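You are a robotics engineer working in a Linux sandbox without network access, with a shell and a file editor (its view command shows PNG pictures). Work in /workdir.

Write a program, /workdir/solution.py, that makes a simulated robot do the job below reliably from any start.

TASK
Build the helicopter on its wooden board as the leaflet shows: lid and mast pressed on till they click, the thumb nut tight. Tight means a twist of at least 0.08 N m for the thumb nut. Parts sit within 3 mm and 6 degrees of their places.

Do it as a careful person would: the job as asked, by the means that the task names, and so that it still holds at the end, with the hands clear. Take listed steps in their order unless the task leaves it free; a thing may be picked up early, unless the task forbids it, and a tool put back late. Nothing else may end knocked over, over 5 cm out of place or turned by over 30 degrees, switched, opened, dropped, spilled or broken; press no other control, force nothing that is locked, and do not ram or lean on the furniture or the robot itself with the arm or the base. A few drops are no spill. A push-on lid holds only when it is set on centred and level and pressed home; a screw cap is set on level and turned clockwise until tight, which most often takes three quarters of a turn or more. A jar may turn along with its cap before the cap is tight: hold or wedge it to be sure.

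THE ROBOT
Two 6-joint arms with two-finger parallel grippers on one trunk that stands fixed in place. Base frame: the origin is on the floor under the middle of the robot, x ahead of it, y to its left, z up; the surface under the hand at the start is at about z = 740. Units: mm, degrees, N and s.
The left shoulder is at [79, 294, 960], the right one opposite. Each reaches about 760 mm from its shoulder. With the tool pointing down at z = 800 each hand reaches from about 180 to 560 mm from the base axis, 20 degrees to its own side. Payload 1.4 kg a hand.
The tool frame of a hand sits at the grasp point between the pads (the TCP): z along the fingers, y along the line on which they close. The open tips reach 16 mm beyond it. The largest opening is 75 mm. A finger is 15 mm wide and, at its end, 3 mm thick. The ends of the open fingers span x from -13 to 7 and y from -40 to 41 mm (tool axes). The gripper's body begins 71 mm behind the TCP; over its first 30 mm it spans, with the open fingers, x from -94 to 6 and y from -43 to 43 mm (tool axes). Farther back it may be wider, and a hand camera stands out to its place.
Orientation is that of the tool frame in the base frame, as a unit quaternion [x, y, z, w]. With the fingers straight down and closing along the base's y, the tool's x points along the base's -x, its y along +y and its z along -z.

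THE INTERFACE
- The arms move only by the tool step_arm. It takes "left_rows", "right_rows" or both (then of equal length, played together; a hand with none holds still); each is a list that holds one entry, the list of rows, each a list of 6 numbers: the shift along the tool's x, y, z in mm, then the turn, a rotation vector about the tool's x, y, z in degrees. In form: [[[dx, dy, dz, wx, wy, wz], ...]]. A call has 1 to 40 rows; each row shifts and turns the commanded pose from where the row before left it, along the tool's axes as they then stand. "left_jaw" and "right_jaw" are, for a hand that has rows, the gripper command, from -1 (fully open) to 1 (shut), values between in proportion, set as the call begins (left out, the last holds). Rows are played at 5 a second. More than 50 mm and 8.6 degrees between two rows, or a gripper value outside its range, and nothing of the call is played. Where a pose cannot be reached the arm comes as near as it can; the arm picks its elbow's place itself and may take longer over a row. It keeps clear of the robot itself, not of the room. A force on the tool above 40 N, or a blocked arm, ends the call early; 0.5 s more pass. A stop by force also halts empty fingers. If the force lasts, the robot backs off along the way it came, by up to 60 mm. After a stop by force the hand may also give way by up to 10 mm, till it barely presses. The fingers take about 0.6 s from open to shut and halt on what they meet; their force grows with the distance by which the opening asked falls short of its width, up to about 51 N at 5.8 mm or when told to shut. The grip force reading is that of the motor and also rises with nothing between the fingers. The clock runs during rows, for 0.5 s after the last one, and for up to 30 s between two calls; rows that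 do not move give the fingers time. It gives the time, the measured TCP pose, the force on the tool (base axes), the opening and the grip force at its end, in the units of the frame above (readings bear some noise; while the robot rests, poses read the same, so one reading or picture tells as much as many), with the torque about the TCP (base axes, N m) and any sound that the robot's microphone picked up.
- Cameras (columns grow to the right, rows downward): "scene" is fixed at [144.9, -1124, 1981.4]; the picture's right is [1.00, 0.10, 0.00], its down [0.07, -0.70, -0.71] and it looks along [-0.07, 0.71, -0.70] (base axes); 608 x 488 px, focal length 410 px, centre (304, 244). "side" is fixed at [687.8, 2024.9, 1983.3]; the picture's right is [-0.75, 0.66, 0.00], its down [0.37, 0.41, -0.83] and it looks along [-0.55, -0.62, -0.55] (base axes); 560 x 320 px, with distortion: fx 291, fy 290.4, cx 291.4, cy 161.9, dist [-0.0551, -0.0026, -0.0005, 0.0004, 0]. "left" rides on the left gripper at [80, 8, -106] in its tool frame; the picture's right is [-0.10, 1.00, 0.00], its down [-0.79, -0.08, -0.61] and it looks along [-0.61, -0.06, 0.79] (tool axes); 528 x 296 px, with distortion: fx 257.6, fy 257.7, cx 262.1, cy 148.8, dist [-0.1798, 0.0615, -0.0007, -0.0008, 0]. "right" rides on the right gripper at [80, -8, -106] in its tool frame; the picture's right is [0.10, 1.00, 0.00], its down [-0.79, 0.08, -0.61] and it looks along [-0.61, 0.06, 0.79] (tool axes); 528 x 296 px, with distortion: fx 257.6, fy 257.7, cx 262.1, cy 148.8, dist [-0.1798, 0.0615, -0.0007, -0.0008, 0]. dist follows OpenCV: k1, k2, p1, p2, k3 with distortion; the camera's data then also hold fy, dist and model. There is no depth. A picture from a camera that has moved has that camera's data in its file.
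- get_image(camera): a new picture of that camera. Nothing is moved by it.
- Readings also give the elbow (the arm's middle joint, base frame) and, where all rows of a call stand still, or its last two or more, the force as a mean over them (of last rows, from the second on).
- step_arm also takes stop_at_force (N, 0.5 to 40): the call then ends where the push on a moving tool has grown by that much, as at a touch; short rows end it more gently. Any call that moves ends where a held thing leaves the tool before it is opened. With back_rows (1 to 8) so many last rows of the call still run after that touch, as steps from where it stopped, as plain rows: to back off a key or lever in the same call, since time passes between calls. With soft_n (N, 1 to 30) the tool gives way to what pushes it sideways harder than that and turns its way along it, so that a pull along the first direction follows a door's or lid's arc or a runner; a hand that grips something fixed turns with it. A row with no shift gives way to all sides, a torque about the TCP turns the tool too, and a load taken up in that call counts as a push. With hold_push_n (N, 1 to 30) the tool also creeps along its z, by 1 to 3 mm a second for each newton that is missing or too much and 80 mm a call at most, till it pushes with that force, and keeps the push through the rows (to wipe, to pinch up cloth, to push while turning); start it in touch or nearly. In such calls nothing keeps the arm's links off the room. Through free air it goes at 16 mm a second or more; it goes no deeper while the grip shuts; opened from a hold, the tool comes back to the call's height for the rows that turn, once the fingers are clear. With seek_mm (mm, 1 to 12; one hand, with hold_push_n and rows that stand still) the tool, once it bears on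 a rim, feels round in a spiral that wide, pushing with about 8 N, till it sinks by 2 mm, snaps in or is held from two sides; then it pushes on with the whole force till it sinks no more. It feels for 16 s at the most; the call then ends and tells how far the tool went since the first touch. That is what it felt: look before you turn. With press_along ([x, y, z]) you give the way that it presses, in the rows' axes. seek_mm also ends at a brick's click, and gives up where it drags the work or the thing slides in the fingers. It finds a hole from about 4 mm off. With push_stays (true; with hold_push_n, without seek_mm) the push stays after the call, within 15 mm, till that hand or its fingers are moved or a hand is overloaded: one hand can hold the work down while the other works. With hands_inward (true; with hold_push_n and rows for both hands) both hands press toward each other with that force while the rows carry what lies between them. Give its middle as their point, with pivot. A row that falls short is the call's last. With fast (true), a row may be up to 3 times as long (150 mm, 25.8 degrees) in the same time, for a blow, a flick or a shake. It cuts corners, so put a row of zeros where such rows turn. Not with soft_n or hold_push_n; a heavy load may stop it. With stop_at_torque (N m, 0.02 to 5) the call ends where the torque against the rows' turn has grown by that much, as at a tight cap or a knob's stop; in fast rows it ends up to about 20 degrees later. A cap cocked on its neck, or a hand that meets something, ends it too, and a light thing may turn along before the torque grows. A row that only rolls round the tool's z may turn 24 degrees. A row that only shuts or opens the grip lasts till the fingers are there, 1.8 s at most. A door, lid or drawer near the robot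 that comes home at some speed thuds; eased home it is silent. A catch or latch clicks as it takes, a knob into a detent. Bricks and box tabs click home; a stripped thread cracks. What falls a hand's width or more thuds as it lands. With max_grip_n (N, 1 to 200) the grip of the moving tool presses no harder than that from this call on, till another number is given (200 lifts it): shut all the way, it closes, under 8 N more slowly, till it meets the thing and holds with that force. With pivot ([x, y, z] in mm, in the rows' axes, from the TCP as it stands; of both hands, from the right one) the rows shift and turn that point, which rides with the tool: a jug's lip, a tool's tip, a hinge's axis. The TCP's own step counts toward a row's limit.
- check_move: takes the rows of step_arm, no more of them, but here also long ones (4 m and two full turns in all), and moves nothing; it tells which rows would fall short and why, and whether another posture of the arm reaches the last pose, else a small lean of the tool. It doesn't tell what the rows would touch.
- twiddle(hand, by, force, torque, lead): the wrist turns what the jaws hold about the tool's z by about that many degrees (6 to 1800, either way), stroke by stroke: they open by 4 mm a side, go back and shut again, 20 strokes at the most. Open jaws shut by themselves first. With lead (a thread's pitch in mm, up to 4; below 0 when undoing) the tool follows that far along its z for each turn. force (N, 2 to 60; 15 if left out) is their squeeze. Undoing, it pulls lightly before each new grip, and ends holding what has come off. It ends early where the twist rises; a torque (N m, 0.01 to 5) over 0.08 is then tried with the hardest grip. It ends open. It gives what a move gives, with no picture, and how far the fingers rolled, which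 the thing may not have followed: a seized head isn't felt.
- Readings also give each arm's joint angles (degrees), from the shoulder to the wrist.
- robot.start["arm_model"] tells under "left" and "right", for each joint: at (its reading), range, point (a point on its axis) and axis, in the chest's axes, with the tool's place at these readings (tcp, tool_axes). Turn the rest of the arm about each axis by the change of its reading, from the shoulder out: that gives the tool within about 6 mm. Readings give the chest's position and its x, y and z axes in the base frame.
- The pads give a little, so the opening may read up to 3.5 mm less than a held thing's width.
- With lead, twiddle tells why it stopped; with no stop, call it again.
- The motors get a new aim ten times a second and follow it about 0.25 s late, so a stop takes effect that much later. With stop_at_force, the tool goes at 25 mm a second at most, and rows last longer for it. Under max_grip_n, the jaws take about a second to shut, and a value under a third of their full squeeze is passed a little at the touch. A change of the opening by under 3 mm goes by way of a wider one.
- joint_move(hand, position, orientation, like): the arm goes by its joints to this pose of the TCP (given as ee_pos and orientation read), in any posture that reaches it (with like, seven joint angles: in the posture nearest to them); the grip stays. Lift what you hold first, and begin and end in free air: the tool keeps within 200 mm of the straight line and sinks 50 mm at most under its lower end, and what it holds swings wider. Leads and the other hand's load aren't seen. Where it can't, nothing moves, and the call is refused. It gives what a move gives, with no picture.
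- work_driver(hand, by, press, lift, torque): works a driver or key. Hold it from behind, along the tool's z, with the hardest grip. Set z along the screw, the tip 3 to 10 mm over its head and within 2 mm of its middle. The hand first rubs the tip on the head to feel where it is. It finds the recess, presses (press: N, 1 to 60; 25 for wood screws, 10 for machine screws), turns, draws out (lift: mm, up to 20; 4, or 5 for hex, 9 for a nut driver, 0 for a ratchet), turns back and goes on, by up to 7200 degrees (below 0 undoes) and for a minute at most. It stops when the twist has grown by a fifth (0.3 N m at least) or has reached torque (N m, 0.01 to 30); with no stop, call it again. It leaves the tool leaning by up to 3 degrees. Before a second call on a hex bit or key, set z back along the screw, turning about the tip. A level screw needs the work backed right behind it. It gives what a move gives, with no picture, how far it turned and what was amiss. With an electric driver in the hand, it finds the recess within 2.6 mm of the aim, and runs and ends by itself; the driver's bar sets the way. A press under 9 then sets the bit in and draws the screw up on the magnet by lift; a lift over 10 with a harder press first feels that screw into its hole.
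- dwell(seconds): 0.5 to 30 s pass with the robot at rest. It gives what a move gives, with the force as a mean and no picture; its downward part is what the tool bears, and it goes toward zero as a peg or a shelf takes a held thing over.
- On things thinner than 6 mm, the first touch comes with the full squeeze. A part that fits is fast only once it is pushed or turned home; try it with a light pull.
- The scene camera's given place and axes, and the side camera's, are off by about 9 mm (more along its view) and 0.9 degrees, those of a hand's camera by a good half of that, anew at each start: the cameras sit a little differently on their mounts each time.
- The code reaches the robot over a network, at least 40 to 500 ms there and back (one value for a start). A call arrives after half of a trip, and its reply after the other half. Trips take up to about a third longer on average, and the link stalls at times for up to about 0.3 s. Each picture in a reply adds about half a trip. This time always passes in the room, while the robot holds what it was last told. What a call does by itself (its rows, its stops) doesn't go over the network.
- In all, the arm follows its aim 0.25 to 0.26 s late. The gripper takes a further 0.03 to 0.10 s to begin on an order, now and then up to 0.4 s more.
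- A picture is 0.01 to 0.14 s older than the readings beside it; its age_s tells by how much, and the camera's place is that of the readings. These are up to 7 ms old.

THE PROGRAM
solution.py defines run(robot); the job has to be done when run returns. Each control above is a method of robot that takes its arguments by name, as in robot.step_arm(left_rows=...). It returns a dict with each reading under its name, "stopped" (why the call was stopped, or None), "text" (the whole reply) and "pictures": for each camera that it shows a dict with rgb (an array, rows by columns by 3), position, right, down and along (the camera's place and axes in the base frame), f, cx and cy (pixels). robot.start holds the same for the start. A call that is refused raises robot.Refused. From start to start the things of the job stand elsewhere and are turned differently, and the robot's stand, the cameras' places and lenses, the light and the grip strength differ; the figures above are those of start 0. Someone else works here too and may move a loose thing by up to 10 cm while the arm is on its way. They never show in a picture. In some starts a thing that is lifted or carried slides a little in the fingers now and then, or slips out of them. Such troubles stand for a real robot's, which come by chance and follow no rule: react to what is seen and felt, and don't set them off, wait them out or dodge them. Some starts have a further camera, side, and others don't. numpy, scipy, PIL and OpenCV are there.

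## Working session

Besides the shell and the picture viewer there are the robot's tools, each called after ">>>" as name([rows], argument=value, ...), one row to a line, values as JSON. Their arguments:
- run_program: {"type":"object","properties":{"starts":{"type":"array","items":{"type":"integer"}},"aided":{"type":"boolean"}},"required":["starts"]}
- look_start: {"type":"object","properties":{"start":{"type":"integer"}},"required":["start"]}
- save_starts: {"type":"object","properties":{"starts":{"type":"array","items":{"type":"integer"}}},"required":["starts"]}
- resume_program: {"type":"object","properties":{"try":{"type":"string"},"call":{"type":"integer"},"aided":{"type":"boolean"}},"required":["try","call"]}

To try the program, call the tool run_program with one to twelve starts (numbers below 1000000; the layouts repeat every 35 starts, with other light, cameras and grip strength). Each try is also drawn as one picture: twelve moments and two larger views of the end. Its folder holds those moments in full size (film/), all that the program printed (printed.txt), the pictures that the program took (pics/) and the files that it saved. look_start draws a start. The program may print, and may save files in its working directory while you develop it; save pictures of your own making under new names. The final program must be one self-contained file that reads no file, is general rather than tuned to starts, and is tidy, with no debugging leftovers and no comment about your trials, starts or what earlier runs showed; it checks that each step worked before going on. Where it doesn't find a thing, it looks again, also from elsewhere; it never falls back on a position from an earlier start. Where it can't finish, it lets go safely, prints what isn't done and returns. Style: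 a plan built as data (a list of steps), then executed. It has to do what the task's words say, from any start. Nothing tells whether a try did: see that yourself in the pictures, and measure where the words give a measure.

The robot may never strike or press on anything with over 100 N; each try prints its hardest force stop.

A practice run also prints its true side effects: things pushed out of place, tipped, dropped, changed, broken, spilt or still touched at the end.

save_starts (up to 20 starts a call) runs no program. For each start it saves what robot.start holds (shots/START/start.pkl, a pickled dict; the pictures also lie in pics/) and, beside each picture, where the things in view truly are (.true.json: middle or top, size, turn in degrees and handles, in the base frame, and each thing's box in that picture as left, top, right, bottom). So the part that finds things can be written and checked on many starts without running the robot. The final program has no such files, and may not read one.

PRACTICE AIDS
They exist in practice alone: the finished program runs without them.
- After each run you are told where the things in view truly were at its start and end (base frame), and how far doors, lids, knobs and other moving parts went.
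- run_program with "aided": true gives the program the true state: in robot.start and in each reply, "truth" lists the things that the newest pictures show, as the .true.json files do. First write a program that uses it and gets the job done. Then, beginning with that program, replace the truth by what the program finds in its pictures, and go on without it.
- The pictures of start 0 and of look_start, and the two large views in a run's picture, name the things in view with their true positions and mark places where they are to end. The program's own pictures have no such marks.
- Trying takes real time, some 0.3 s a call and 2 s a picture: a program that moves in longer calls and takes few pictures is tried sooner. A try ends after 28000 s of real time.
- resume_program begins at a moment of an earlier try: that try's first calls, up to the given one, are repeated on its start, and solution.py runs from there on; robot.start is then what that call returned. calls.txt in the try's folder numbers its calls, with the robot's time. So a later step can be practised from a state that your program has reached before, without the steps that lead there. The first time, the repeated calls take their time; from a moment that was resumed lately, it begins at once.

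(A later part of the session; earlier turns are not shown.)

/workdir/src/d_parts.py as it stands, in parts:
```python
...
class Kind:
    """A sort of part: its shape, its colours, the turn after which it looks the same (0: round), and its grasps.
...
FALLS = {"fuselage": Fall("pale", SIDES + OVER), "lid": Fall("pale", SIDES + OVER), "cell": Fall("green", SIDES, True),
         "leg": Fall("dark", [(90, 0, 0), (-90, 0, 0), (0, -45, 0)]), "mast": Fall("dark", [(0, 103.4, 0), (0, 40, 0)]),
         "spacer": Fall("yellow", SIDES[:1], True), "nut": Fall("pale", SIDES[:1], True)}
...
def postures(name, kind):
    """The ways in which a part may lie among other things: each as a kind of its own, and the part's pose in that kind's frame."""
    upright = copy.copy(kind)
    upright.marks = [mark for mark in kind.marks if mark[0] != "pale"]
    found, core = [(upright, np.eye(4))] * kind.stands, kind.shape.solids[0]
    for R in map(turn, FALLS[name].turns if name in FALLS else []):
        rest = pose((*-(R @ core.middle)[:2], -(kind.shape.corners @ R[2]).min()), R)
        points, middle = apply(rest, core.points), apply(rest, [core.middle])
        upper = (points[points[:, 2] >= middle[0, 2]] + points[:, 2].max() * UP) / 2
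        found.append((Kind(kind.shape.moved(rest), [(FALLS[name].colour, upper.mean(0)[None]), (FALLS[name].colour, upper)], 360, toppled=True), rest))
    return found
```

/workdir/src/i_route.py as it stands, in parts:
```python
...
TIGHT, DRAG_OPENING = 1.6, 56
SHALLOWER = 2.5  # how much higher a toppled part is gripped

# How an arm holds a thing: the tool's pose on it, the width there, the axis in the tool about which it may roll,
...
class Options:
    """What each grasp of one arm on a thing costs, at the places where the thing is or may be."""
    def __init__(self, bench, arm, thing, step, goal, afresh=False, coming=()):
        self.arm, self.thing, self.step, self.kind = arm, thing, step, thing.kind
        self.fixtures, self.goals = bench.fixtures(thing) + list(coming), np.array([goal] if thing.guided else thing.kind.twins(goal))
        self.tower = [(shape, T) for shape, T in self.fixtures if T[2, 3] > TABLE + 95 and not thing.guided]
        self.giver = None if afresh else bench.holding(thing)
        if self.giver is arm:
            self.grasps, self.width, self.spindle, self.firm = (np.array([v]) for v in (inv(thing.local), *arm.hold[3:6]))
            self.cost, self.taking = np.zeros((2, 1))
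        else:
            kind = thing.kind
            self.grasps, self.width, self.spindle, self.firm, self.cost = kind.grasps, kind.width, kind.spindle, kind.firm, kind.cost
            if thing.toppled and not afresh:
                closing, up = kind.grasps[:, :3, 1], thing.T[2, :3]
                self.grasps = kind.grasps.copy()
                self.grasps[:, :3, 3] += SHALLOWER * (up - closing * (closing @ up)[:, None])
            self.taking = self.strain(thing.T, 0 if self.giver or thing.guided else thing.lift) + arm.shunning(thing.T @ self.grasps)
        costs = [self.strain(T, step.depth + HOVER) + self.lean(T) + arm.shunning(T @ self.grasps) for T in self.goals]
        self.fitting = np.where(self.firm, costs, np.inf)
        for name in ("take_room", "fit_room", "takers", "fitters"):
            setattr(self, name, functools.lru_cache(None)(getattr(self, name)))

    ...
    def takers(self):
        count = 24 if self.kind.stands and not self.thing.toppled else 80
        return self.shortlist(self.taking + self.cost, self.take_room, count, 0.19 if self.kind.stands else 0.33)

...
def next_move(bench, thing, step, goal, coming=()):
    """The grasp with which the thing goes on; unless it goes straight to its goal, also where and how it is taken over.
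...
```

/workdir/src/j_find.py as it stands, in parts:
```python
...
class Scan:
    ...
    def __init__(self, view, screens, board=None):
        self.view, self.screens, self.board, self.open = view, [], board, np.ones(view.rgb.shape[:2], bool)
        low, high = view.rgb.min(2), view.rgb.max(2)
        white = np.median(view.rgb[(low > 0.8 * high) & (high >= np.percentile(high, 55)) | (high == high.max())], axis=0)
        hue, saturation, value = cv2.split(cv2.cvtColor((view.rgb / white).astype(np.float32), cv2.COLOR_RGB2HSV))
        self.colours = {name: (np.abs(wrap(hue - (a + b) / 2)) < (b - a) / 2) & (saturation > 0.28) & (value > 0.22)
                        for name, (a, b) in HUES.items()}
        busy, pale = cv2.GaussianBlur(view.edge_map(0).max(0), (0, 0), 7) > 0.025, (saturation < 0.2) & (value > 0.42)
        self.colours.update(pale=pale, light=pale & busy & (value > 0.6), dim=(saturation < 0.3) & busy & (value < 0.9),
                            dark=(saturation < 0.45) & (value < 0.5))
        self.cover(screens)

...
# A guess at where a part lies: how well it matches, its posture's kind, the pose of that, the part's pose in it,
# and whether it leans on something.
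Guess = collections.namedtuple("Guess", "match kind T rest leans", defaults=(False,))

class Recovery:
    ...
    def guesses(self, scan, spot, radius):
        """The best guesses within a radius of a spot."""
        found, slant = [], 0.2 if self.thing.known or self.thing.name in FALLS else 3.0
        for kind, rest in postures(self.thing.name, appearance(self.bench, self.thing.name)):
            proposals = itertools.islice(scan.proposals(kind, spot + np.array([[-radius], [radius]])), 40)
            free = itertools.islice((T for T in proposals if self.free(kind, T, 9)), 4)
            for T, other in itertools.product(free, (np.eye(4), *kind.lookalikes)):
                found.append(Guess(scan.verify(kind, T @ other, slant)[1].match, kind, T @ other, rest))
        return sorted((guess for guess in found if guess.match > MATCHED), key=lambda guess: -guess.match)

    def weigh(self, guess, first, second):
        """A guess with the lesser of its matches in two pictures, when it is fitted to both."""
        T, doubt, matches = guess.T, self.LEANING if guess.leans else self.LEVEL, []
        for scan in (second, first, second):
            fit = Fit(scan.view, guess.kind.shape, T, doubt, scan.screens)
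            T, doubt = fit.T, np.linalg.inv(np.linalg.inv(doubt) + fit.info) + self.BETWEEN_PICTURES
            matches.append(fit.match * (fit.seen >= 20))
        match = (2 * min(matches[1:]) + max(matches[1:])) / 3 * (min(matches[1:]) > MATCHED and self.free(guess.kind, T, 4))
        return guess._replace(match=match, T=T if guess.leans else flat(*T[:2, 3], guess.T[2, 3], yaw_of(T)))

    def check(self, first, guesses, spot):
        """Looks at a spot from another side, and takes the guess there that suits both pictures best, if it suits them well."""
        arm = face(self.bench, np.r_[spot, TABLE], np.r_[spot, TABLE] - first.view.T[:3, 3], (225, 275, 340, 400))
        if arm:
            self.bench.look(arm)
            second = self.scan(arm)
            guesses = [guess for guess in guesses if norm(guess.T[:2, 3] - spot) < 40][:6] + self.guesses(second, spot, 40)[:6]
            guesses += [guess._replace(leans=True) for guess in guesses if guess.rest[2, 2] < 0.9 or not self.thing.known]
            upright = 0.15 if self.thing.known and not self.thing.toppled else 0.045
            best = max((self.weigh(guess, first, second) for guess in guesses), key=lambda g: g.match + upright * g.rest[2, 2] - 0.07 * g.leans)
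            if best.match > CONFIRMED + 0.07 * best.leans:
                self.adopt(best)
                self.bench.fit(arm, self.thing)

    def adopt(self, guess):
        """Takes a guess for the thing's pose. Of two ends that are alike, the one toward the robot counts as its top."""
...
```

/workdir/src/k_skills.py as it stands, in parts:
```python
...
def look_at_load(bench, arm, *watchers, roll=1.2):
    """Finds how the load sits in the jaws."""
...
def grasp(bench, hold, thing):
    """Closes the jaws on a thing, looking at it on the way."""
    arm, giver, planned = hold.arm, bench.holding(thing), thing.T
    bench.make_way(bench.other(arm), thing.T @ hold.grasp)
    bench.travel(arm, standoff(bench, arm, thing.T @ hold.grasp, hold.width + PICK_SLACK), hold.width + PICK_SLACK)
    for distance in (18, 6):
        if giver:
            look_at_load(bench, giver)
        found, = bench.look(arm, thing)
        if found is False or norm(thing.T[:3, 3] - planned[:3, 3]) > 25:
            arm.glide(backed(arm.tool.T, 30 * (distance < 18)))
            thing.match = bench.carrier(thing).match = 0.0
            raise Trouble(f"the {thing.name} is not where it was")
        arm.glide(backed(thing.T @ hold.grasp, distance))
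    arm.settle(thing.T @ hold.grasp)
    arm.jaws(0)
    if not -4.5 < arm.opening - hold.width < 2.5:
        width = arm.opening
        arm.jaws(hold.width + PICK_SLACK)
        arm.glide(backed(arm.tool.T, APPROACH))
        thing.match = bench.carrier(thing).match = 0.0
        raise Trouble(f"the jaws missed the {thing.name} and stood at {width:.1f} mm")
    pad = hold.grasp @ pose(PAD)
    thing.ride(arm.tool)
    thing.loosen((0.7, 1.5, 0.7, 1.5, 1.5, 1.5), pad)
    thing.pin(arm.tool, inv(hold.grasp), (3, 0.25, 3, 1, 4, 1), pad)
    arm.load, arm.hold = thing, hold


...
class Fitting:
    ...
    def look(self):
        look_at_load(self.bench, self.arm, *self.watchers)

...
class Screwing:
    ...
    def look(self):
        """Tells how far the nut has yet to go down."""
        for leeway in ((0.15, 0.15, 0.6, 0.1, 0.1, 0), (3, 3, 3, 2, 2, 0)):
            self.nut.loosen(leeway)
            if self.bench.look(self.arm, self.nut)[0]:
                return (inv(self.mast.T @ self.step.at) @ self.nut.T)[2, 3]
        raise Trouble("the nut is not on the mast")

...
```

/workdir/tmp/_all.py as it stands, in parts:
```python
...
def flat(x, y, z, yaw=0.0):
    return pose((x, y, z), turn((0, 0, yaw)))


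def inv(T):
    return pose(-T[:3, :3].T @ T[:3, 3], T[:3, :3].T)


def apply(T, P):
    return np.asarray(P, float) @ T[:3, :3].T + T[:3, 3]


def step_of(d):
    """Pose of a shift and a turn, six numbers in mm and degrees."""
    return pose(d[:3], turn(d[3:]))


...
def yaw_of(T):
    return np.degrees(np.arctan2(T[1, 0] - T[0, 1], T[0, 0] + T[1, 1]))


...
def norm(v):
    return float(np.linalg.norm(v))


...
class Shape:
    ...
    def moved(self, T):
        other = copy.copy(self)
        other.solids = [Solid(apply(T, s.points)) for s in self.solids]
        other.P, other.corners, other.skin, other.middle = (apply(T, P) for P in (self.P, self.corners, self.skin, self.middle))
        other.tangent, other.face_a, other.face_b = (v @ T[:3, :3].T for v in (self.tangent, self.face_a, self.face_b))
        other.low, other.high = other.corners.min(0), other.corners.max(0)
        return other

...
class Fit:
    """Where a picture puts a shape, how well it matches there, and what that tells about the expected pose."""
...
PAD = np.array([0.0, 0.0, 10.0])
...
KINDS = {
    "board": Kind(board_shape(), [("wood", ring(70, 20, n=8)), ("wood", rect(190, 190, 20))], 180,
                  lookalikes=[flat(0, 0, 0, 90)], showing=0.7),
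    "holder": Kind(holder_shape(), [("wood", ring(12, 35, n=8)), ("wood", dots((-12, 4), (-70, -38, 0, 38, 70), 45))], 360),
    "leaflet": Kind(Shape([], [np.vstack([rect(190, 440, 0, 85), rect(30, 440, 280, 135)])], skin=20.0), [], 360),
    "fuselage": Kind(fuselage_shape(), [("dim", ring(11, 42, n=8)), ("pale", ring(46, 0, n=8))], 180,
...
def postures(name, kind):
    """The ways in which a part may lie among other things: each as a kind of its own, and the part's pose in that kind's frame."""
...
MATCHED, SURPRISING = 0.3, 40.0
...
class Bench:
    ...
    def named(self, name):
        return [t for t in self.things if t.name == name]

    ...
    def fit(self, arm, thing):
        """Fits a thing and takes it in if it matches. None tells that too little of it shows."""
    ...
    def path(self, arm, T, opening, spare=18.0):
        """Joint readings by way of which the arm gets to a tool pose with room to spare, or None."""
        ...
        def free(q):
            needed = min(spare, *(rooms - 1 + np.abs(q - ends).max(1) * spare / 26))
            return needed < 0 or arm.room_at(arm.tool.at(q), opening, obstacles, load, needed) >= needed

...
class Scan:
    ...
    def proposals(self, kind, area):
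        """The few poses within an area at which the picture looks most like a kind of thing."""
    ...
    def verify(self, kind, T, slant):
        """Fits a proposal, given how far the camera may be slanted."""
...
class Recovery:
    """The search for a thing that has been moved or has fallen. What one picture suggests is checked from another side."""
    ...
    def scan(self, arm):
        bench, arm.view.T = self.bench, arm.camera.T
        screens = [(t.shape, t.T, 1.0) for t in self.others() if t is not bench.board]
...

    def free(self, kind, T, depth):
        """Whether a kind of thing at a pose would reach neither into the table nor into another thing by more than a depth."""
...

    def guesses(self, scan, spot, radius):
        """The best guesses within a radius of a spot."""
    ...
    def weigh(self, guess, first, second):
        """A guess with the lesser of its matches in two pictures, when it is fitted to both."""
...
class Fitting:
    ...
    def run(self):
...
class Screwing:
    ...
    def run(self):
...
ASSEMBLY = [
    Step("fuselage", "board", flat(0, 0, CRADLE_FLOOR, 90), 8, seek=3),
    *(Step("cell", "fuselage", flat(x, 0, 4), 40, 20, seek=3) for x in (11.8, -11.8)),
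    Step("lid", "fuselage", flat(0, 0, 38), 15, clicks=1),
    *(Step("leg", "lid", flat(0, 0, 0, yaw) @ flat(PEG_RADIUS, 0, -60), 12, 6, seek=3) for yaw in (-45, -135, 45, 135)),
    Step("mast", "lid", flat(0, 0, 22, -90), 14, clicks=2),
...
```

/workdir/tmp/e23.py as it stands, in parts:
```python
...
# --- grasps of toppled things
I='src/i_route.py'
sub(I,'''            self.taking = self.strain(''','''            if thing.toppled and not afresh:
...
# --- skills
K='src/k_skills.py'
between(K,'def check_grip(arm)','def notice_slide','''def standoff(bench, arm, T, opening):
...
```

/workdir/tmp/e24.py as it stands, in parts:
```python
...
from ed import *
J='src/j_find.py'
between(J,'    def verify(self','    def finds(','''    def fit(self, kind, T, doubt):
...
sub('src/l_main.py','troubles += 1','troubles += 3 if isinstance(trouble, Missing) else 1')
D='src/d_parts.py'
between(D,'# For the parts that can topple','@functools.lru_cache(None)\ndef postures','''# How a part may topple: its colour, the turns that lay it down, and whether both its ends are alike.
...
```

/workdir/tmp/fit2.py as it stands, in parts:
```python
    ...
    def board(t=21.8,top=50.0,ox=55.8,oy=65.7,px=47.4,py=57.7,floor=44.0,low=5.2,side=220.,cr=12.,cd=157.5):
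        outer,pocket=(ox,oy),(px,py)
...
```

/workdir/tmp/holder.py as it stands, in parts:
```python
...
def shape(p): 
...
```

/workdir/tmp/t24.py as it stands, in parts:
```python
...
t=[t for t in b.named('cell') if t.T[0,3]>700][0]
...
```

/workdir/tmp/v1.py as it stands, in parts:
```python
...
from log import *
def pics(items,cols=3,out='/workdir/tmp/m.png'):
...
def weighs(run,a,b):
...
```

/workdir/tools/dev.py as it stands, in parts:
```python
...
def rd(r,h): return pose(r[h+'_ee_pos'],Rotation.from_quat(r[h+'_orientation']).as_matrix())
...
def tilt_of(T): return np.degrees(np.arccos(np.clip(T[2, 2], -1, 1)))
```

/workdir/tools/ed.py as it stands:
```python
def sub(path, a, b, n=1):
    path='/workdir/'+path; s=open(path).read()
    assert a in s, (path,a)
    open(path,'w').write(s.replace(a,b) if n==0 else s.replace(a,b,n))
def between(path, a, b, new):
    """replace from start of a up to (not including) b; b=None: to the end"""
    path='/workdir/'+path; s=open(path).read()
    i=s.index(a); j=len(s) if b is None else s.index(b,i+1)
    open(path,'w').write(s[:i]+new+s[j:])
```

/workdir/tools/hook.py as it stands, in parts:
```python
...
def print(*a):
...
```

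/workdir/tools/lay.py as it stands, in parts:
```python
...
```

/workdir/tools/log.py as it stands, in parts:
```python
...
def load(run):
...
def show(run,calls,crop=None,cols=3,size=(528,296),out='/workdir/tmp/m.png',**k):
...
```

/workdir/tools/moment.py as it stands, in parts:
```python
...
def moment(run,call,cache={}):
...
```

View /workdir/tmp/m.png

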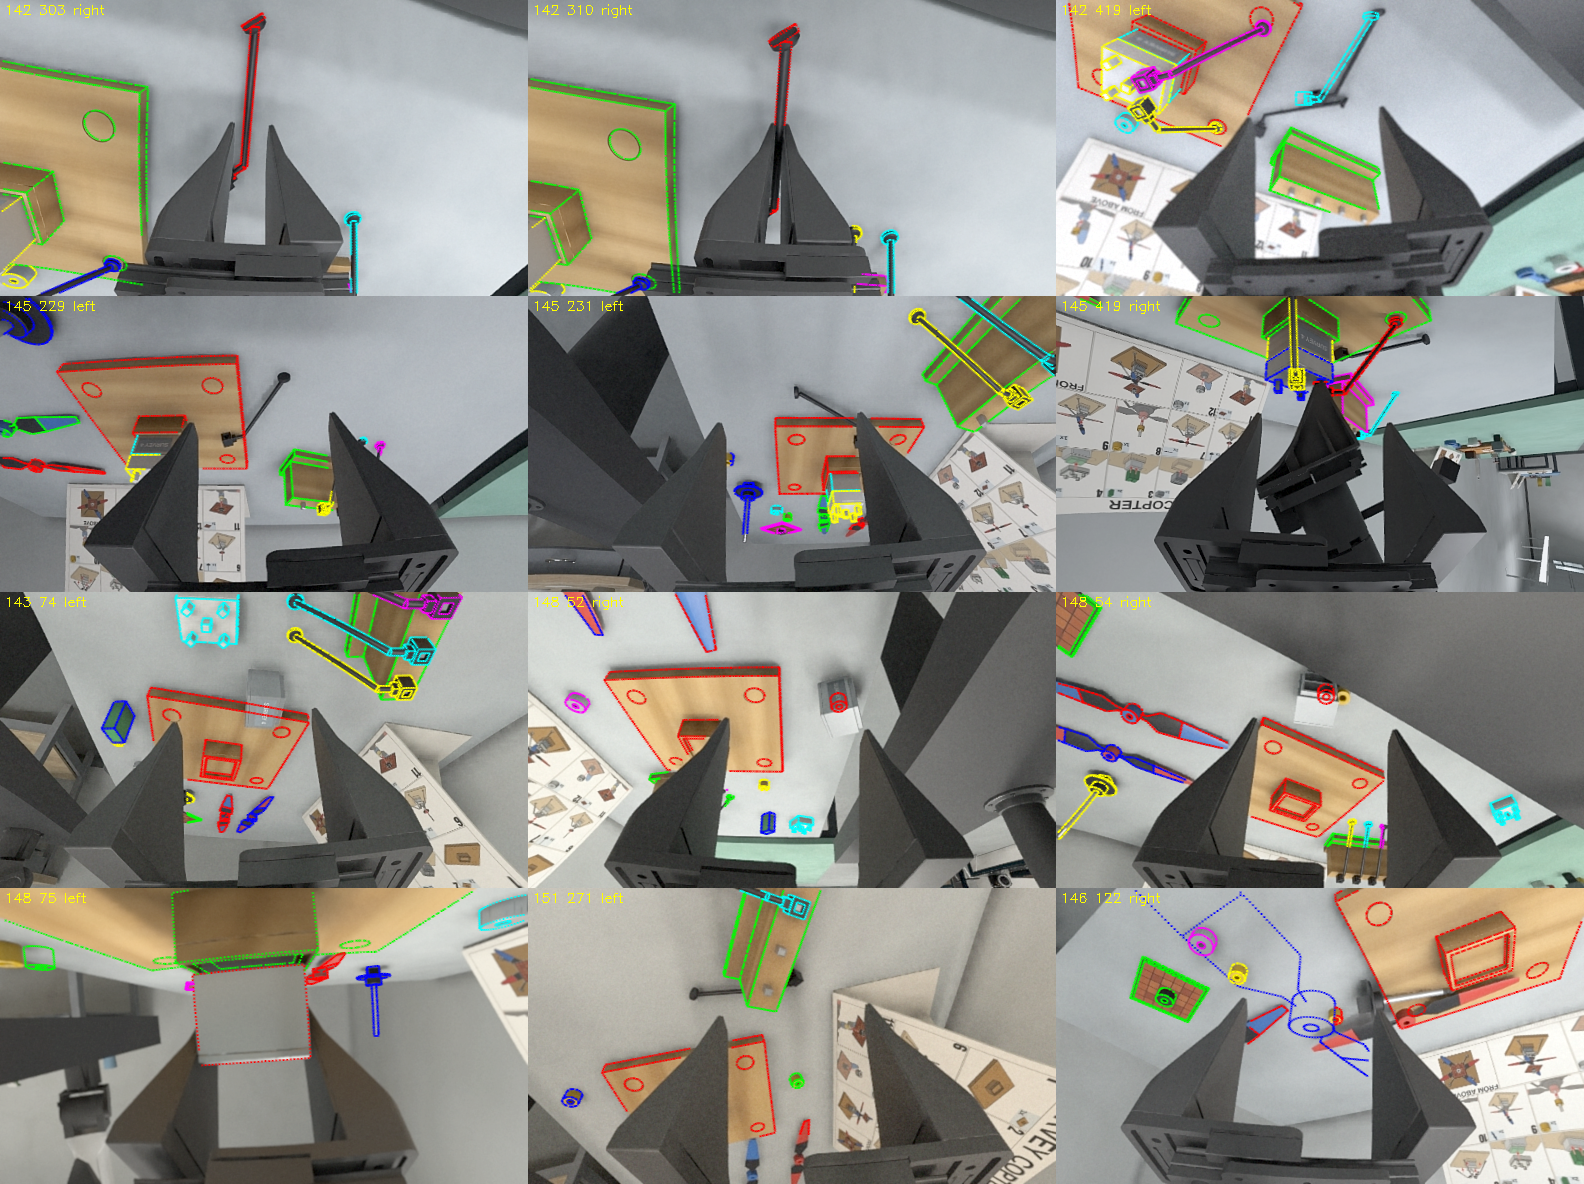

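```bash
cd /workdir; export OMP_NUM_THREADS=1 OPENBLAS_NUM_THREADS=1; python - <<'E'
import sys; sys.path.insert(0,'tmp')
from v1 import *
pics([('025_start142',314),('025_start142',329),('025_start142',328),('025_start148',56),('025_start148',60),('025_start148',64),('025_start148',68),('025_start148',70),('025_start148',79)])
weighs('025_start145',226,250); weighs('025_start148',50,56); weighs('025_start143',50,56)
E
python tools/log.py 025_start148 50 84 nf | grep "##\|fuse" | cut -c1-150
```

```text
231 ['0.38>0.00 up0.7 [383.  92. 740.]', '0.38>0.00 up0.7L [386.  78. 731.]']
235 ['0.36>0.00 up0.7 [388.  96. 740.]', '0.36>0.00 up0.7L [384.  90. 727.]']
242 ['0.36>0.35 up0.0L [ 486. -206.  737.]', '0.36>0.33 up0.0 [ 485. -206.  740.]']
247 ['0.31>0.00 up0.7 [222. 108. 740.]', '0.31>0.00 up0.7L [235. 104. 716.]']
54 ['0.72>0.63 up0.0L [229. -88. 740.]', '0.72>0.62 up0.0 [230. -88. 740.]', '0.58>0.63 up0.0L [229. -88. 740.]']
54 ['0.66>0.64 up0.0L [499. 127. 741.]', '0.58>0.64 up0.0L [499. 127. 741.]', '0.66>0.62 up0.0 [499. 127. 740.]']
50 ## dropped fuselage [288. -93. 826.] call 50
50 ## Trouble: staged.
54 ## Found: fuselage 0.63 up 0.0  at [229. -88. 740.]
54 ## plan fuselage left cost 1.8 drop 0 tilt 35 pad [-2.  0. 22.] relay None cpu 0
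57   l fuselage3 True m0.41 n303 s2 step -1.5 0.5 -1.1 0.2 -0.1 -0.2 sig 1.5 1.3 1.1 0.9 0.8 0.8
59   l fuselage3 True m0.67 n112 s1 step -0.1 0.3 0.6 -0.1 -0.0 -0.2 sig 1.3 1.0 0.9 0.5 0.5 0.7
65   l fuselage3 True m0.68 n104 s1 step -0.6 0.1 -0.7 0.1 -0.0 -0.4 sig 1.5 0.9 1.4 0.9 1.6 1.0
65 ## plan fuselage left cost -2.5 drop 0 tilt 35 pad [-2. -0. 22.] relay None cpu 0
67   l fuselage3 True m0.61 n105 s1 step 0.1 -0.1 0.8 0.0 -0.0 0.0 sig 1.4 0.9 1.0 0.5 1.4 0.8
69   r fuselage3 True m0.37 n167 s2 step 0.0 -0.1 -1.1 0.2 -0.1 0.0 sig 1.4 1.1 1.1 0.4 1.4 0.8
72   l fuselage3 True m0.64 n106 s0 step -0.2 -0.1 -0.0 -0.1 0.0 0.0 sig 1.1 0.8 0.9 0.4 0.8 0.7
73   r fuselage3 True m0.37 n168 s1 step 0.1 0.3 0.5 0.1 -0.6 0.1 sig 1.0 0.9 0.9 0.4 0.8 0.7
75   l fuselage3 True m0.70 n108 s0 step -0.4 -0.0 -0.1 -0.0 -0.1 0.0 sig 1.0 0.8 0.9 0.4 0.8 0.7
76   r fuselage3 True m0.39 n165 s0 step 0.1 0.2 0.1 0.1 -0.3 0.1 sig 1.0 0.9 0.9 0.4 0.7 0.7
83 ## The fuselage was held up 8.0 mm above its place.
```

View /workdir/tmp/m.png

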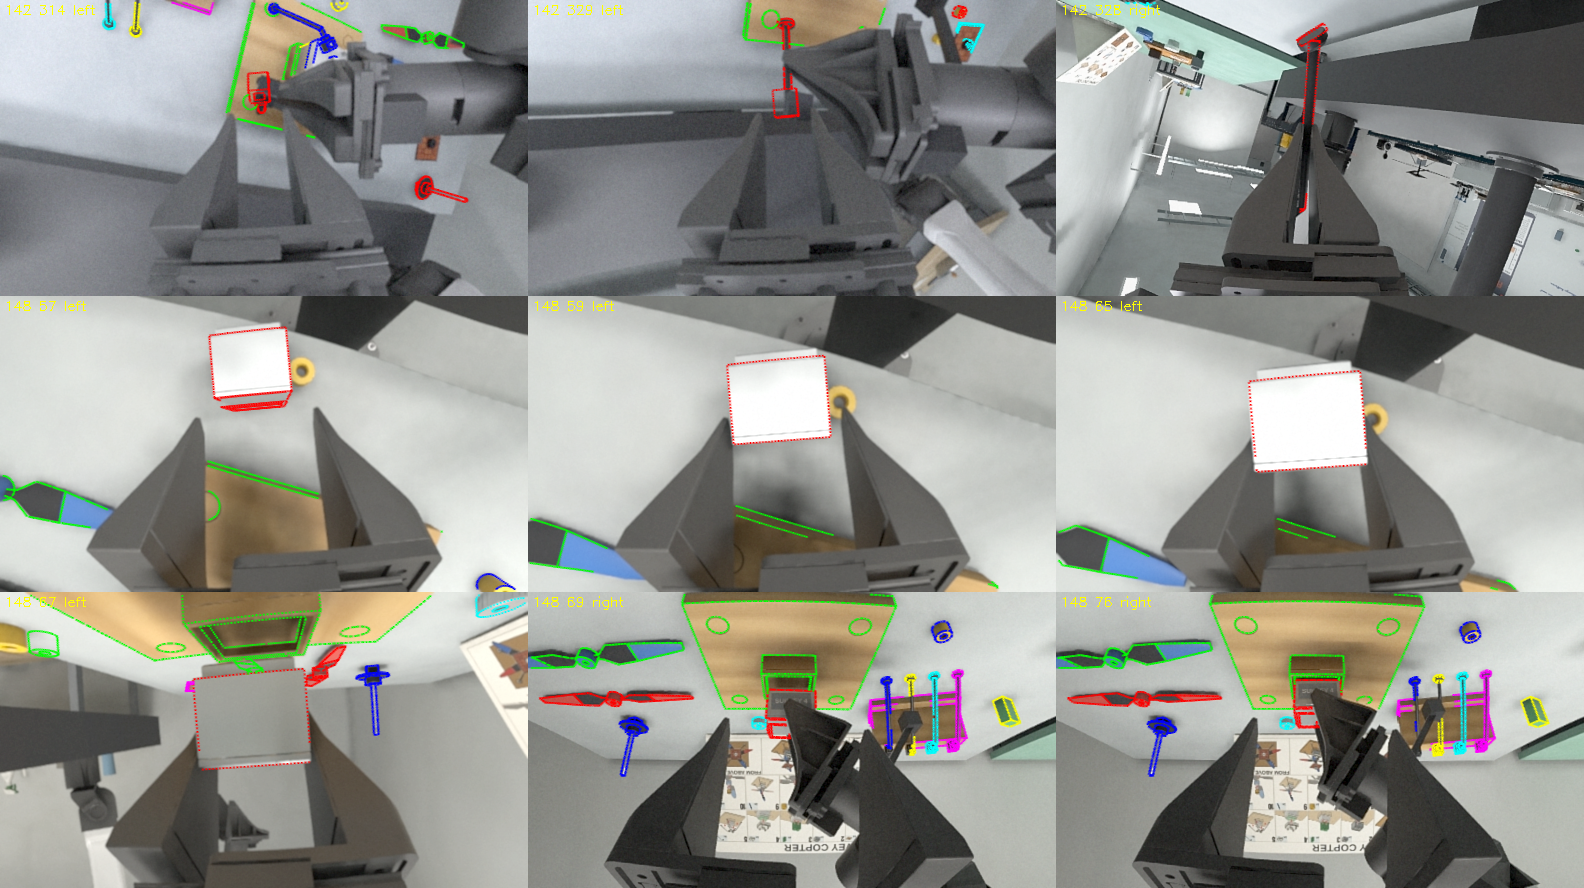

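```bash
cd /workdir; export OMP_NUM_THREADS=1 OPENBLAS_NUM_THREADS=1; cat > tmp/t101.py <<'E'
import sys; sys.path.insert(0,'/workdir/tools')
from moment import *
import dev
def both(run,name,calls,spot,r=60,show=5):
    S=[]
    for c in calls:
        b,arm,e=moment(run,c); c0=[x for x in b.named(name) if not x.built]; t=min(c0,key=lambda x:(x.known,norm(x.T[:2,3]-spot))); t.known=False; t.match=0
        R=Recovery(b,t); sc=R.scan(arm); S.append((sc,R.guesses(sc,np.array(spot,float),r)))
        print(run[-3:],e['call'],[f"{g.match:.2f} up{g.rest[2,2]:.1f}/{g.rest[2,1]:.0f} {g.T[:3,3].round()} {yaw_of(g.T):.0f}" for g in S[-1][1][:4]])
    G=S[0][1][:6]+S[1][1][:6]; G+=[g._replace(leans=True) for g in G]
    W=sorted((R.weigh(g,S[0][0],S[1][0]) for g in G),key=lambda g:-(g.match+.045*g.rest[2,2]-.07*g.leans)); seen=set()
    for g in W:
        k=f"up{g.rest[2,2]:.1f}/{g.rest[2,1]:.0f}{'L'*g.leans} {g.T[:3,3].round()} yaw {yaw_of(g.T):.0f} t{tilt_of(g.T):.0f}"
        if g.match and k not in seen and len(seen)<show: print(f"   {g.match:.2f}",k); seen.add(k)
    return S,R
if __name__=='__main__':
    S,R=both('025_start145','leg',(229,231),(440,30),120)
    sc=S[0][0]
    for kind,rest in postures('leg',KINDS['leg'])[:2]:
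        for T in itertools.islice(sc.proposals(kind,np.array([[330,-100],[560,150.]])),6):
            out=[]
            for sl in (.2,3,6):
                f=Fit(sc.view,kind.shape,T,np.diag([2,2,1,1+sl,1+sl,3.])**2+np.outer(*2*[np.r_[kind.shape.middle-(inv(T)@sc.view.T)[:3,3],0,0,0]])*(.015+.015*sl)**2,sc.screens); out.append(f'{f.match:.2f}/{sc.verify(kind,T,sl)[1].match:.2f}')
            print(rest[2,1].round(),T[:3,3].round(),round(yaw_of(T)),R.free(kind,T,9),out)
    both('025_start148','fuselage',(52,54),(229,-88)); both('025_start143','fuselage',(52,54),(499,127))
E
python tmp/t101.py
```

```text
145 229 ['0.52 up0.0/1 [475.  15. 760.] 100', '0.40 up0.7/0 [375.  90. 740.] -24']
145 231 ['0.34 up0.0/1 [445.  50. 740.] -48']
   0.69 up0.0/1L [479.  13. 760.] yaw 96 t9
1.0 [475.  15. 760.] 100 True ['0.52/0.52', '0.57/0.57', '0.63/0.63']
1.0 [470.  25. 760.] -148 True ['0.25/0.00', '0.22/0.00', '0.24/0.00']
1.0 [470.  25. 760.] 130 True ['0.24/0.24', '0.25/0.00', '0.30/0.30']
1.0 [380.  95. 740.] -73 True ['0.21/0.00', '0.23/0.00', '0.19/0.19']
1.0 [380.  90. 740.] -148 True ['0.23/0.23', '0.34/0.34', '0.35/0.35']
1.0 [460.  50. 740.] -136 True ['0.16/0.00', '0.22/0.00', '0.23/0.00']
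-1.0 [375.  90. 740.] 21 True ['0.25/0.25', '0.30/0.30', '0.20/0.20']
-1.0 [465.  15. 760.] -57 False ['0.23/0.23', '0.25/0.00', '0.26/0.00']
-1.0 [475.  20. 760.] -166 True ['0.19/0.19', '0.22/0.22', '0.23/0.23']
-1.0 [375.  90. 740.] -9 True ['0.20/0.20', '0.20/0.20', '0.30/0.30']
-1.0 [480.  20. 760.] -76 False ['0.28/0.28', '0.28/0.28', '0.28/0.28']
-1.0 [380.  90. 740.] -61 True ['0.18/0.18', '0.19/0.19', '0.20/0.20']
148 52 ['0.56 up0.0/0 [226. -91. 740.] -158', '0.43 up-1.0/0 [ 193. -106.  740.] 33', '0.43 up0.0/1 [ 193. -121.  740.] 122', '0.38 up0.0/0 [ 202. -136.  740.] 30']
148 54 ['0.73 up0.0/0 [229. -88. 740.] 23', '0.63 up0.0/1 [235. -82. 740.] 109', '0.59 up-1.0/0 [229. -88. 740.] -157', '0.58 up-1.0/0 [229. -88. 740.] 26']
   0.62 up0.0/0 [230. -88. 740.] yaw 21 t0
   0.60 up0.0/0 [230. -88. 740.] yaw -159 t0
   0.59 up0.0/0 [229. -88. 740.] yaw -159 t0
   0.63 up0.0/0L [229. -88. 740.] yaw 21 t2
   0.55 up0.0/1 [233. -82. 740.] yaw 109 t0
143 52 ['0.61 up0.0/1 [496. 127. 740.] 102', '0.47 up-1.0/0 [502. 121. 740.] -85', '0.46 up0.0/0 [484. 127. 740.] 15', '0.38 up-1.0/0 [457. 121. 740.] 98']
143 54 ['0.67 up0.0/1 [499. 127. 740.] -82', '0.66 up0.0/1 [499. 124. 740.] 102', '0.51 up-1.0/0 [502. 124. 740.] -79', '0.50 up-1.0/0 [502. 124. 740.] 105']
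   0.62 up0.0/1 [499. 127. 740.] yaw 101 t0
   0.64 up0.0/1L [499. 127. 741.] yaw 101 t2
   0.44 up0.0/1 [498. 127. 740.] yaw -80 t0
   0.45 up-1.0/0 [502. 127. 740.] yaw 101 t0
   0.45 up-1.0/0 [502. 126. 740.] yaw -80 t0
```

```bash
cd /workdir; export OMP_NUM_THREADS=1 OPENBLAS_NUM_THREADS=1; python tools/log.py 025_start145 224 240 nf | grep "##\|boar" | cut -c1-120; python - <<'E'
import sys; sys.path.insert(0,'/workdir/tmp')
from t101 import *
b,arm,e=moment('025_start145',229); t=[x for x in b.named('leg') if not x.known][0]; R=Recovery(b,t); sc=R.scan(arm)
for spot in ((413,66),(412,65),(411,64),(414,67),(415,63)):
    print(spot,[f"{g.match:.2f} up{g.rest[2,2]:.1f}/{g.rest[2,1]:.0f} {g.T[:3,3].round()} {yaw_of(g.T):.0f}" for g in R.guesses(sc,np.array(spot,float),150)[:3]])
kind=postures('leg',KINDS['leg'])[0][0]; print(kind.marks,kind.shape.radius)
from PIL import Image
Image.fromarray(np.vstack([sc.view.rgb.astype(np.uint8),np.dstack([sc.colours['dark']*255,sc.colours['wood']*255,sc.open*255]).astype(np.uint8)])[:,100:400]).resize((600,1184),0).save('tmp/m.png')
E
```

```text
226 ## dropped leg [413.  66. 832.] call 226
226 ## Trouble: staged.
(413, 66) ['0.51 up0.0/1 [473.  16. 760.] 100', '0.36 up0.7/0 [378.  91. 740.] -27']
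(412, 65) ['0.38 up0.7/0 [377.  90. 740.] -27']
(411, 64) ['0.51 up0.0/1 [471.  19. 760.] 100', '0.38 up0.7/0 [376.  89. 740.] -24']
(414, 67) ['0.51 up0.0/1 [474.  17. 760.] 100', '0.33 up0.0/1 [379.  92. 740.] -142']
(415, 63) ['0.52 up0.0/1 [470.  18. 760.] 100']
[('dark', array([[ 0. ,  0. , 14.9]])), ('dark', array([[ 3.5,  4. , 14.9],
       [-3.5,  4. , 14.9],
       [ 3.5, -4. , 14.9],
       [-3.5, -4. , 14.9]]))] 71.75535457532781
```

View /workdir/tmp/m.png

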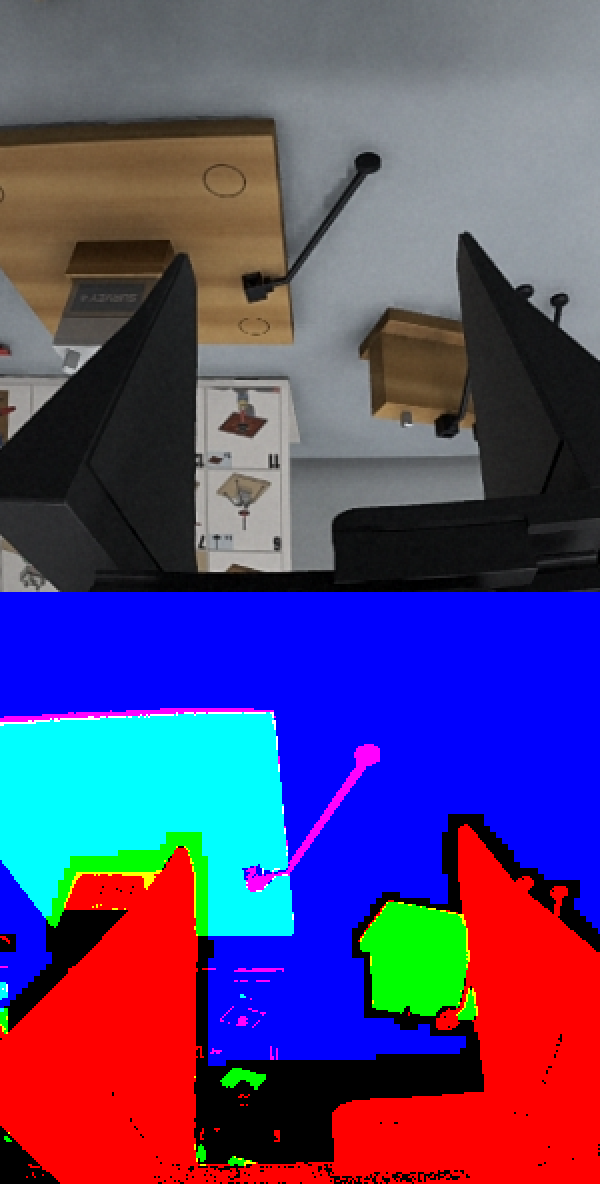

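```bash
cd /workdir; export OMP_NUM_THREADS=1 OPENBLAS_NUM_THREADS=1; python - <<'E'
import sys; sys.path.insert(0,'tools')
from ed import *
sub('src/j_find.py','dark=(saturation < 0.45) & (value < 0.5))','dark=(saturation < 0.45) & (value < 0.5) | (value < 0.22))')
sub('src/j_find.py','0.2 if self.thing.known or self.thing.name in FALLS else 3.0','0.2 if self.thing.known or self.thing.shape.radius < 55 else 3.0')
sub('src/j_find.py','''and whether it leans on something.
Guess = collections.namedtuple("Guess", "match kind T rest leans", defaults=(False,))''','''whether it leans on something, and how many of its edge points show.
Guess = collections.namedtuple("Guess", "match kind T rest leans seen", defaults=(False, 0))''')
sub('src/j_find.py','''self.LEVEL, []
''','''self.LEVEL, []
        seen = 0
''')
between('src/j_find.py','    def weigh','    def check','''    def weigh(self, guess, first, second):
        """A guess fitted to two pictures. The lesser of its matches counts most."""
        T, doubt, fits = guess.T, self.LEANING if guess.leans else self.LEVEL, []
        for scan in (second, first, second):
            fits.append(Fit(scan.view, guess.kind.shape, T, doubt, scan.screens))
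            T, doubt = fits[-1].T, np.linalg.inv(np.linalg.inv(doubt) + fits[-1].info) + self.BETWEEN_PICTURES
        worse, better = sorted(fit.match * (fit.seen >= 20) for fit in fits[1:])
        return guess._replace(match=(2 * worse + better) / 3 * (worse > MATCHED and self.free(guess.kind, T, 4)),
                              T=T if guess.leans else flat(*T[:2, 3], guess.T[2, 3], yaw_of(T)), seen=fits[1].seen + fits[2].seen)

    def merit(self, guess):
        """Among guesses that match alike, it favours the upright, the level, and those that account for more edges."""
        upright = 0.15 if self.thing.known else 0.045
        return guess.match + upright * guess.rest[2, 2] - 0.07 * guess.leans + 0.1 * np.log1p(guess.seen)

''')
sub('src/j_find.py','''            upright = 0.15 if self.thing.known and not self.thing.toppled else 0.045
            best = max((self.weigh(guess, first, second) for guess in guesses), key=lambda g: g.match + upright * g.rest[2, 2] - 0.07 * g.leans)
''','''            best = max((self.weigh(guess, first, second) for guess in guesses), key=self.merit)
''')
sub('src/d_parts.py','''        found.append((Kind(kind.shape.moved(rest), [(FALLS[name].colour, upper.mean(0)[None]), (FALLS[name].colour, upper)], 360, toppled=True), rest))
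''','''        marks, ends = [(FALLS[name].colour, upper.mean(0)[None]), (FALLS[name].colour, upper)], [flat(0, 0, 0, 180)] * (FALLS[name].colour == "pale")
        found.append((Kind(kind.shape.moved(rest), marks, 360, lookalikes=ends, toppled=True), rest))
''')
sub('src/i_route.py','''SHALLOWER = 2.5  # how much higher a toppled part is gripped
''','')
sub('src/i_route.py','''                closing, up = kind.grasps[:, :3, 1], thing.T[2, :3]
                self.grasps = kind.grasps.copy()
                self.grasps[:, :3, 3] += SHALLOWER * (up - closing * (closing @ up)[:, None])
''','''                closing, up, shallower = kind.grasps[:, :3, 1], thing.T[2, :3], np.where(kind.width[:, None] > 40, 9.5, 2.5)
                self.grasps = kind.grasps.copy()
                self.grasps[:, :3, 3] += shallower * (up - closing * (closing @ up)[:, None])
''')
sub('src/k_skills.py','''        if giver:
            look_at_load(bench, giver)
        found, = bench.look(arm, thing)
        if found is False or''','''        vouched = giver and look_at_load(bench, giver) and thing.setbacks
        found, = bench.look(arm, thing)
        if found is False and not vouched or''')
E
sed -i 's/key=lambda g:-(g.match+.045\*g.rest\[2,2\]-.07\*g.leans)/key=lambda g:-R.merit(g)/; s/print(f"   {g.match:.2f}",k)/print(f"   {g.match:.2f} {R.merit(g):.2f} n{g.seen}",k)/' tmp/t101.py
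python - <<'E'
import sys; sys.path.insert(0,'/workdir/tmp')
from t101 import *
print({n:round(k.shape.radius) for n,k in KINDS.items()})
b,arm,e=moment('025_start145',229); t=[x for x in b.named('leg') if not x.known][0]; R=Recovery(b,t); sc=R.scan(arm)
for spot in ((413,66),(412,65),(411,64)):
    print(spot,[f"{g.match:.2f} up{g.rest[2,2]:.1f}/{g.rest[2,1]:.0f} {g.T[:3,3].round()} {yaw_of(g.T):.0f}" for g in R.guesses(sc,np.array(spot,float),150)[:3]])
both('025_start148','fuselage',(52,54),(229,-88)); both('025_start143','fuselage',(52,54),(499,127)); both('024_start142','lid',(169,171),(390,310))
b,arm,e=moment('025_start143',54); t=b.named('fuselage')[0]; S,R=both('025_start143','fuselage',(52,54),(499,127),show=0)
G=S[1][1][:6]; g=max((R.weigh(g,S[0][0],S[1][0]) for g in G),key=R.merit); R.adopt(g); b=R.bench; t=R.thing
try: m=next_move(b,t,ASSEMBLY[0],b.board.T@ASSEMBLY[0].at); print(m[0].cost,m[0].arm.hand,m[1])
except Trouble as e: print(e,[len(Options(b,a,t,ASSEMBLY[0],b.board.T@ASSEMBLY[0].at).takers()[1]) for a in b.arms])
E
```

```text
{'board': 157, 'holder': 99, 'leaflet': 278, 'fuselage': 42, 'cell': 31, 'lid': 40, 'leg': 72, 'mast': 63, 'red rotor': 150, 'blue rotor': 150, 'spacer': 13, 'panel': 64, 'nut': 15}
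(413, 66) ['0.56 up0.0/1 [473.  16. 760.] 100', '0.38 up0.7/0 [378.  91. 740.] -27']
(412, 65) ['0.55 up0.0/1 [467.  15. 760.] 97', '0.42 up0.7/0 [377.  90. 740.] -27', '0.42 up0.7/0 [457.  25. 760.] 145']
(411, 64) ['0.53 up0.0/1 [466.  14. 760.] 97', '0.44 up0.7/0 [456.  34. 760.] 151', '0.41 up0.7/0 [376.  89. 740.] -24']
148 52 ['0.58 up0.0/0 [226. -91. 740.] 22', '0.56 up0.0/0 [226. -91. 740.] -158', '0.43 up-1.0/0 [ 193. -106.  740.] -147', '0.43 up-1.0/0 [ 193. -106.  740.] 33']
148 54 ['0.73 up0.0/0 [229. -88. 740.] 23', '0.73 up0.0/0 [229. -88. 740.] 22', '0.63 up0.0/1 [235. -82. 740.] 112', '0.63 up0.0/1 [235. -82. 740.] 109']
   0.63 1.22 n360 up0.0/0 [229. -88. 740.] yaw 21 t0
   0.59 1.21 n492 up0.0/0 [229. -88. 740.] yaw -159 t0
   0.62 1.21 n360 up0.0/0 [230. -88. 740.] yaw 21 t0
   0.63 1.15 n360 up0.0/0L [229. -88. 740.] yaw 21 t2
   0.55 1.14 n359 up0.0/1 [233. -82. 740.] yaw 109 t0
143 52 ['0.61 up0.0/1 [496. 127. 740.] 102', '0.56 up0.0/1 [496. 127. 740.] 98', '0.47 up-1.0/0 [502. 121. 740.] -85', '0.46 up0.0/0 [484. 127. 740.] 15']
143 54 ['0.67 up0.0/1 [499. 127. 740.] -82', '0.67 up0.0/1 [499. 124. 740.] -78', '0.66 up0.0/1 [499. 127. 740.] 98', '0.66 up0.0/1 [499. 124. 740.] 102']
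   0.62 1.19 n283 up0.0/1 [499. 127. 740.] yaw 101 t0
   0.64 1.14 n283 up0.0/1L [499. 127. 741.] yaw 101 t2
   0.44 1.06 n478 up0.0/1 [498. 127. 740.] yaw -80 t0
   0.44 1.06 n479 up0.0/1 [498. 127. 740.] yaw -79 t0
   0.44 0.99 n478 up0.0/1L [498. 127. 741.] yaw -79 t0
142 169 ['0.63 up-1.0/0 [384. 319. 740.] 13', '0.63 up-1.0/0 [387. 319. 740.] 10', '0.63 up-1.0/0 [384. 319. 740.] -167', '0.62 up-1.0/0 [387. 319. 740.] -170']
142 171 ['0.64 up-1.0/0 [378. 316. 740.] -167', '0.63 up-1.0/0 [378. 316. 740.] 13', '0.63 up-1.0/0 [378. 316. 740.] -170', '0.63 up-1.0/0 [378. 316. 740.] 10']
   0.51 1.21 n643 up1.0/0 [385. 315. 740.] yaw 13 t0
   0.53 1.15 n643 up1.0/0L [385. 315. 740.] yaw 12 t2
   0.42 0.96 n348 up-1.0/0 [385. 310. 740.] yaw -78 t0
143 52 ['0.61 up0.0/1 [496. 127. 740.] 102', '0.56 up0.0/1 [496. 127. 740.] 98', '0.47 up-1.0/0 [502. 121. 740.] -85', '0.46 up0.0/0 [484. 127. 740.] 15']
143 54 ['0.67 up0.0/1 [499. 127. 740.] -82', '0.67 up0.0/1 [499. 124. 740.] -78', '0.66 up0.0/1 [499. 127. 740.] 98', '0.66 up0.0/1 [499. 124. 740.] 102']
8.81047538326496 left [[ -0.94  -0.     0.34 287.49]
 [  0.34  -0.     0.94 219.48]
 [  0.     1.     0.   763.  ]
 [  0.     0.     0.     1.  ]]
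```

```bash
cd /workdir; export OMP_NUM_THREADS=1 OPENBLAS_NUM_THREADS=1; python - <<'E'
import sys; sys.path.insert(0,'/workdir/tools')
from log import *
P=[];names=[]
for d in sorted(glob.glob('/workdir/runs/024*')):
    d,L=load(os.path.basename(d)); cur={}; shut={'left':0,'right':0}; name=''
    for e in L:
        if e['t']=='note' and e['text'].startswith('plan'): name=e['text'].split()[1]
        if e['t']!='call': continue
        for h in shut:
            rows=e['k'].get(h+'_rows')
            if h+'_jaw' in e['k']: shut[h]=e['k'][h+'_jaw']>.99
            if rows and shut[h] and e['r'][h+'_gripper_width']>3 and h in cur and 'stop_at_torque' not in e['k']:
                T=cur[h]
                for r in rows[0]:
                    T=T@step_of(np.array(r))
                    if norm(r[:3])>5: P.append(np.r_[apply(T,PAD),norm(r[:3])]); names.append(name)
            if h+'_ee_pos' in e['r']: cur[h]=rd(e['r'],h)
P=np.array(P); names=np.array(names); print(len(P))
for n in set(names):
    p=P[names==n]; print(n,len(p),'z',np.percentile(p[:,2],[10,50,75,90,98]).round(),'x<200',(p[:,0]<200).mean().round(2),'x>600',(p[:,0]>600).mean().round(2),'v',np.median(p[:,3]).round())
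E
```

```text
4882
red 302 z [ 797.  965. 1010. 1040. 1128.] x<200 0.0 x>600 0.17 v 18.0
mast 242 z [858. 943. 964. 980. 991.] x<200 0.0 x>600 0.02 v 14.0
spacer 606 z [ 791.  969. 1005. 1028. 1050.] x<200 0.0 x>600 0.04 v 19.0
nut 322 z [ 797.  969.  999. 1021. 1039.] x<200 0.0 x>600 0.04 v 19.0
cell 580 z [817. 883. 908. 941. 973.] x<200 0.0 x>600 0.04 v 16.0
fuselage 293 z [ 808.  835.  862.  901. 1082.] x<200 0.0 x>600 0.1 v 13.0
lid 346 z [ 804.  871.  884.  966. 1079.] x<200 0.0 x>600 0.04 v 17.0
leg 1516 z [ 862.  924.  982. 1028. 1172.] x<200 0.0 x>600 0.0 v 15.0
panel 344 z [ 804.  990. 1022. 1052. 1091.] x<200 0.0 x>600 0.0 v 21.0
blue 331 z [ 809.  990. 1024. 1059. 1093.] x<200 0.0 x>600 0.02 v 20.0
```

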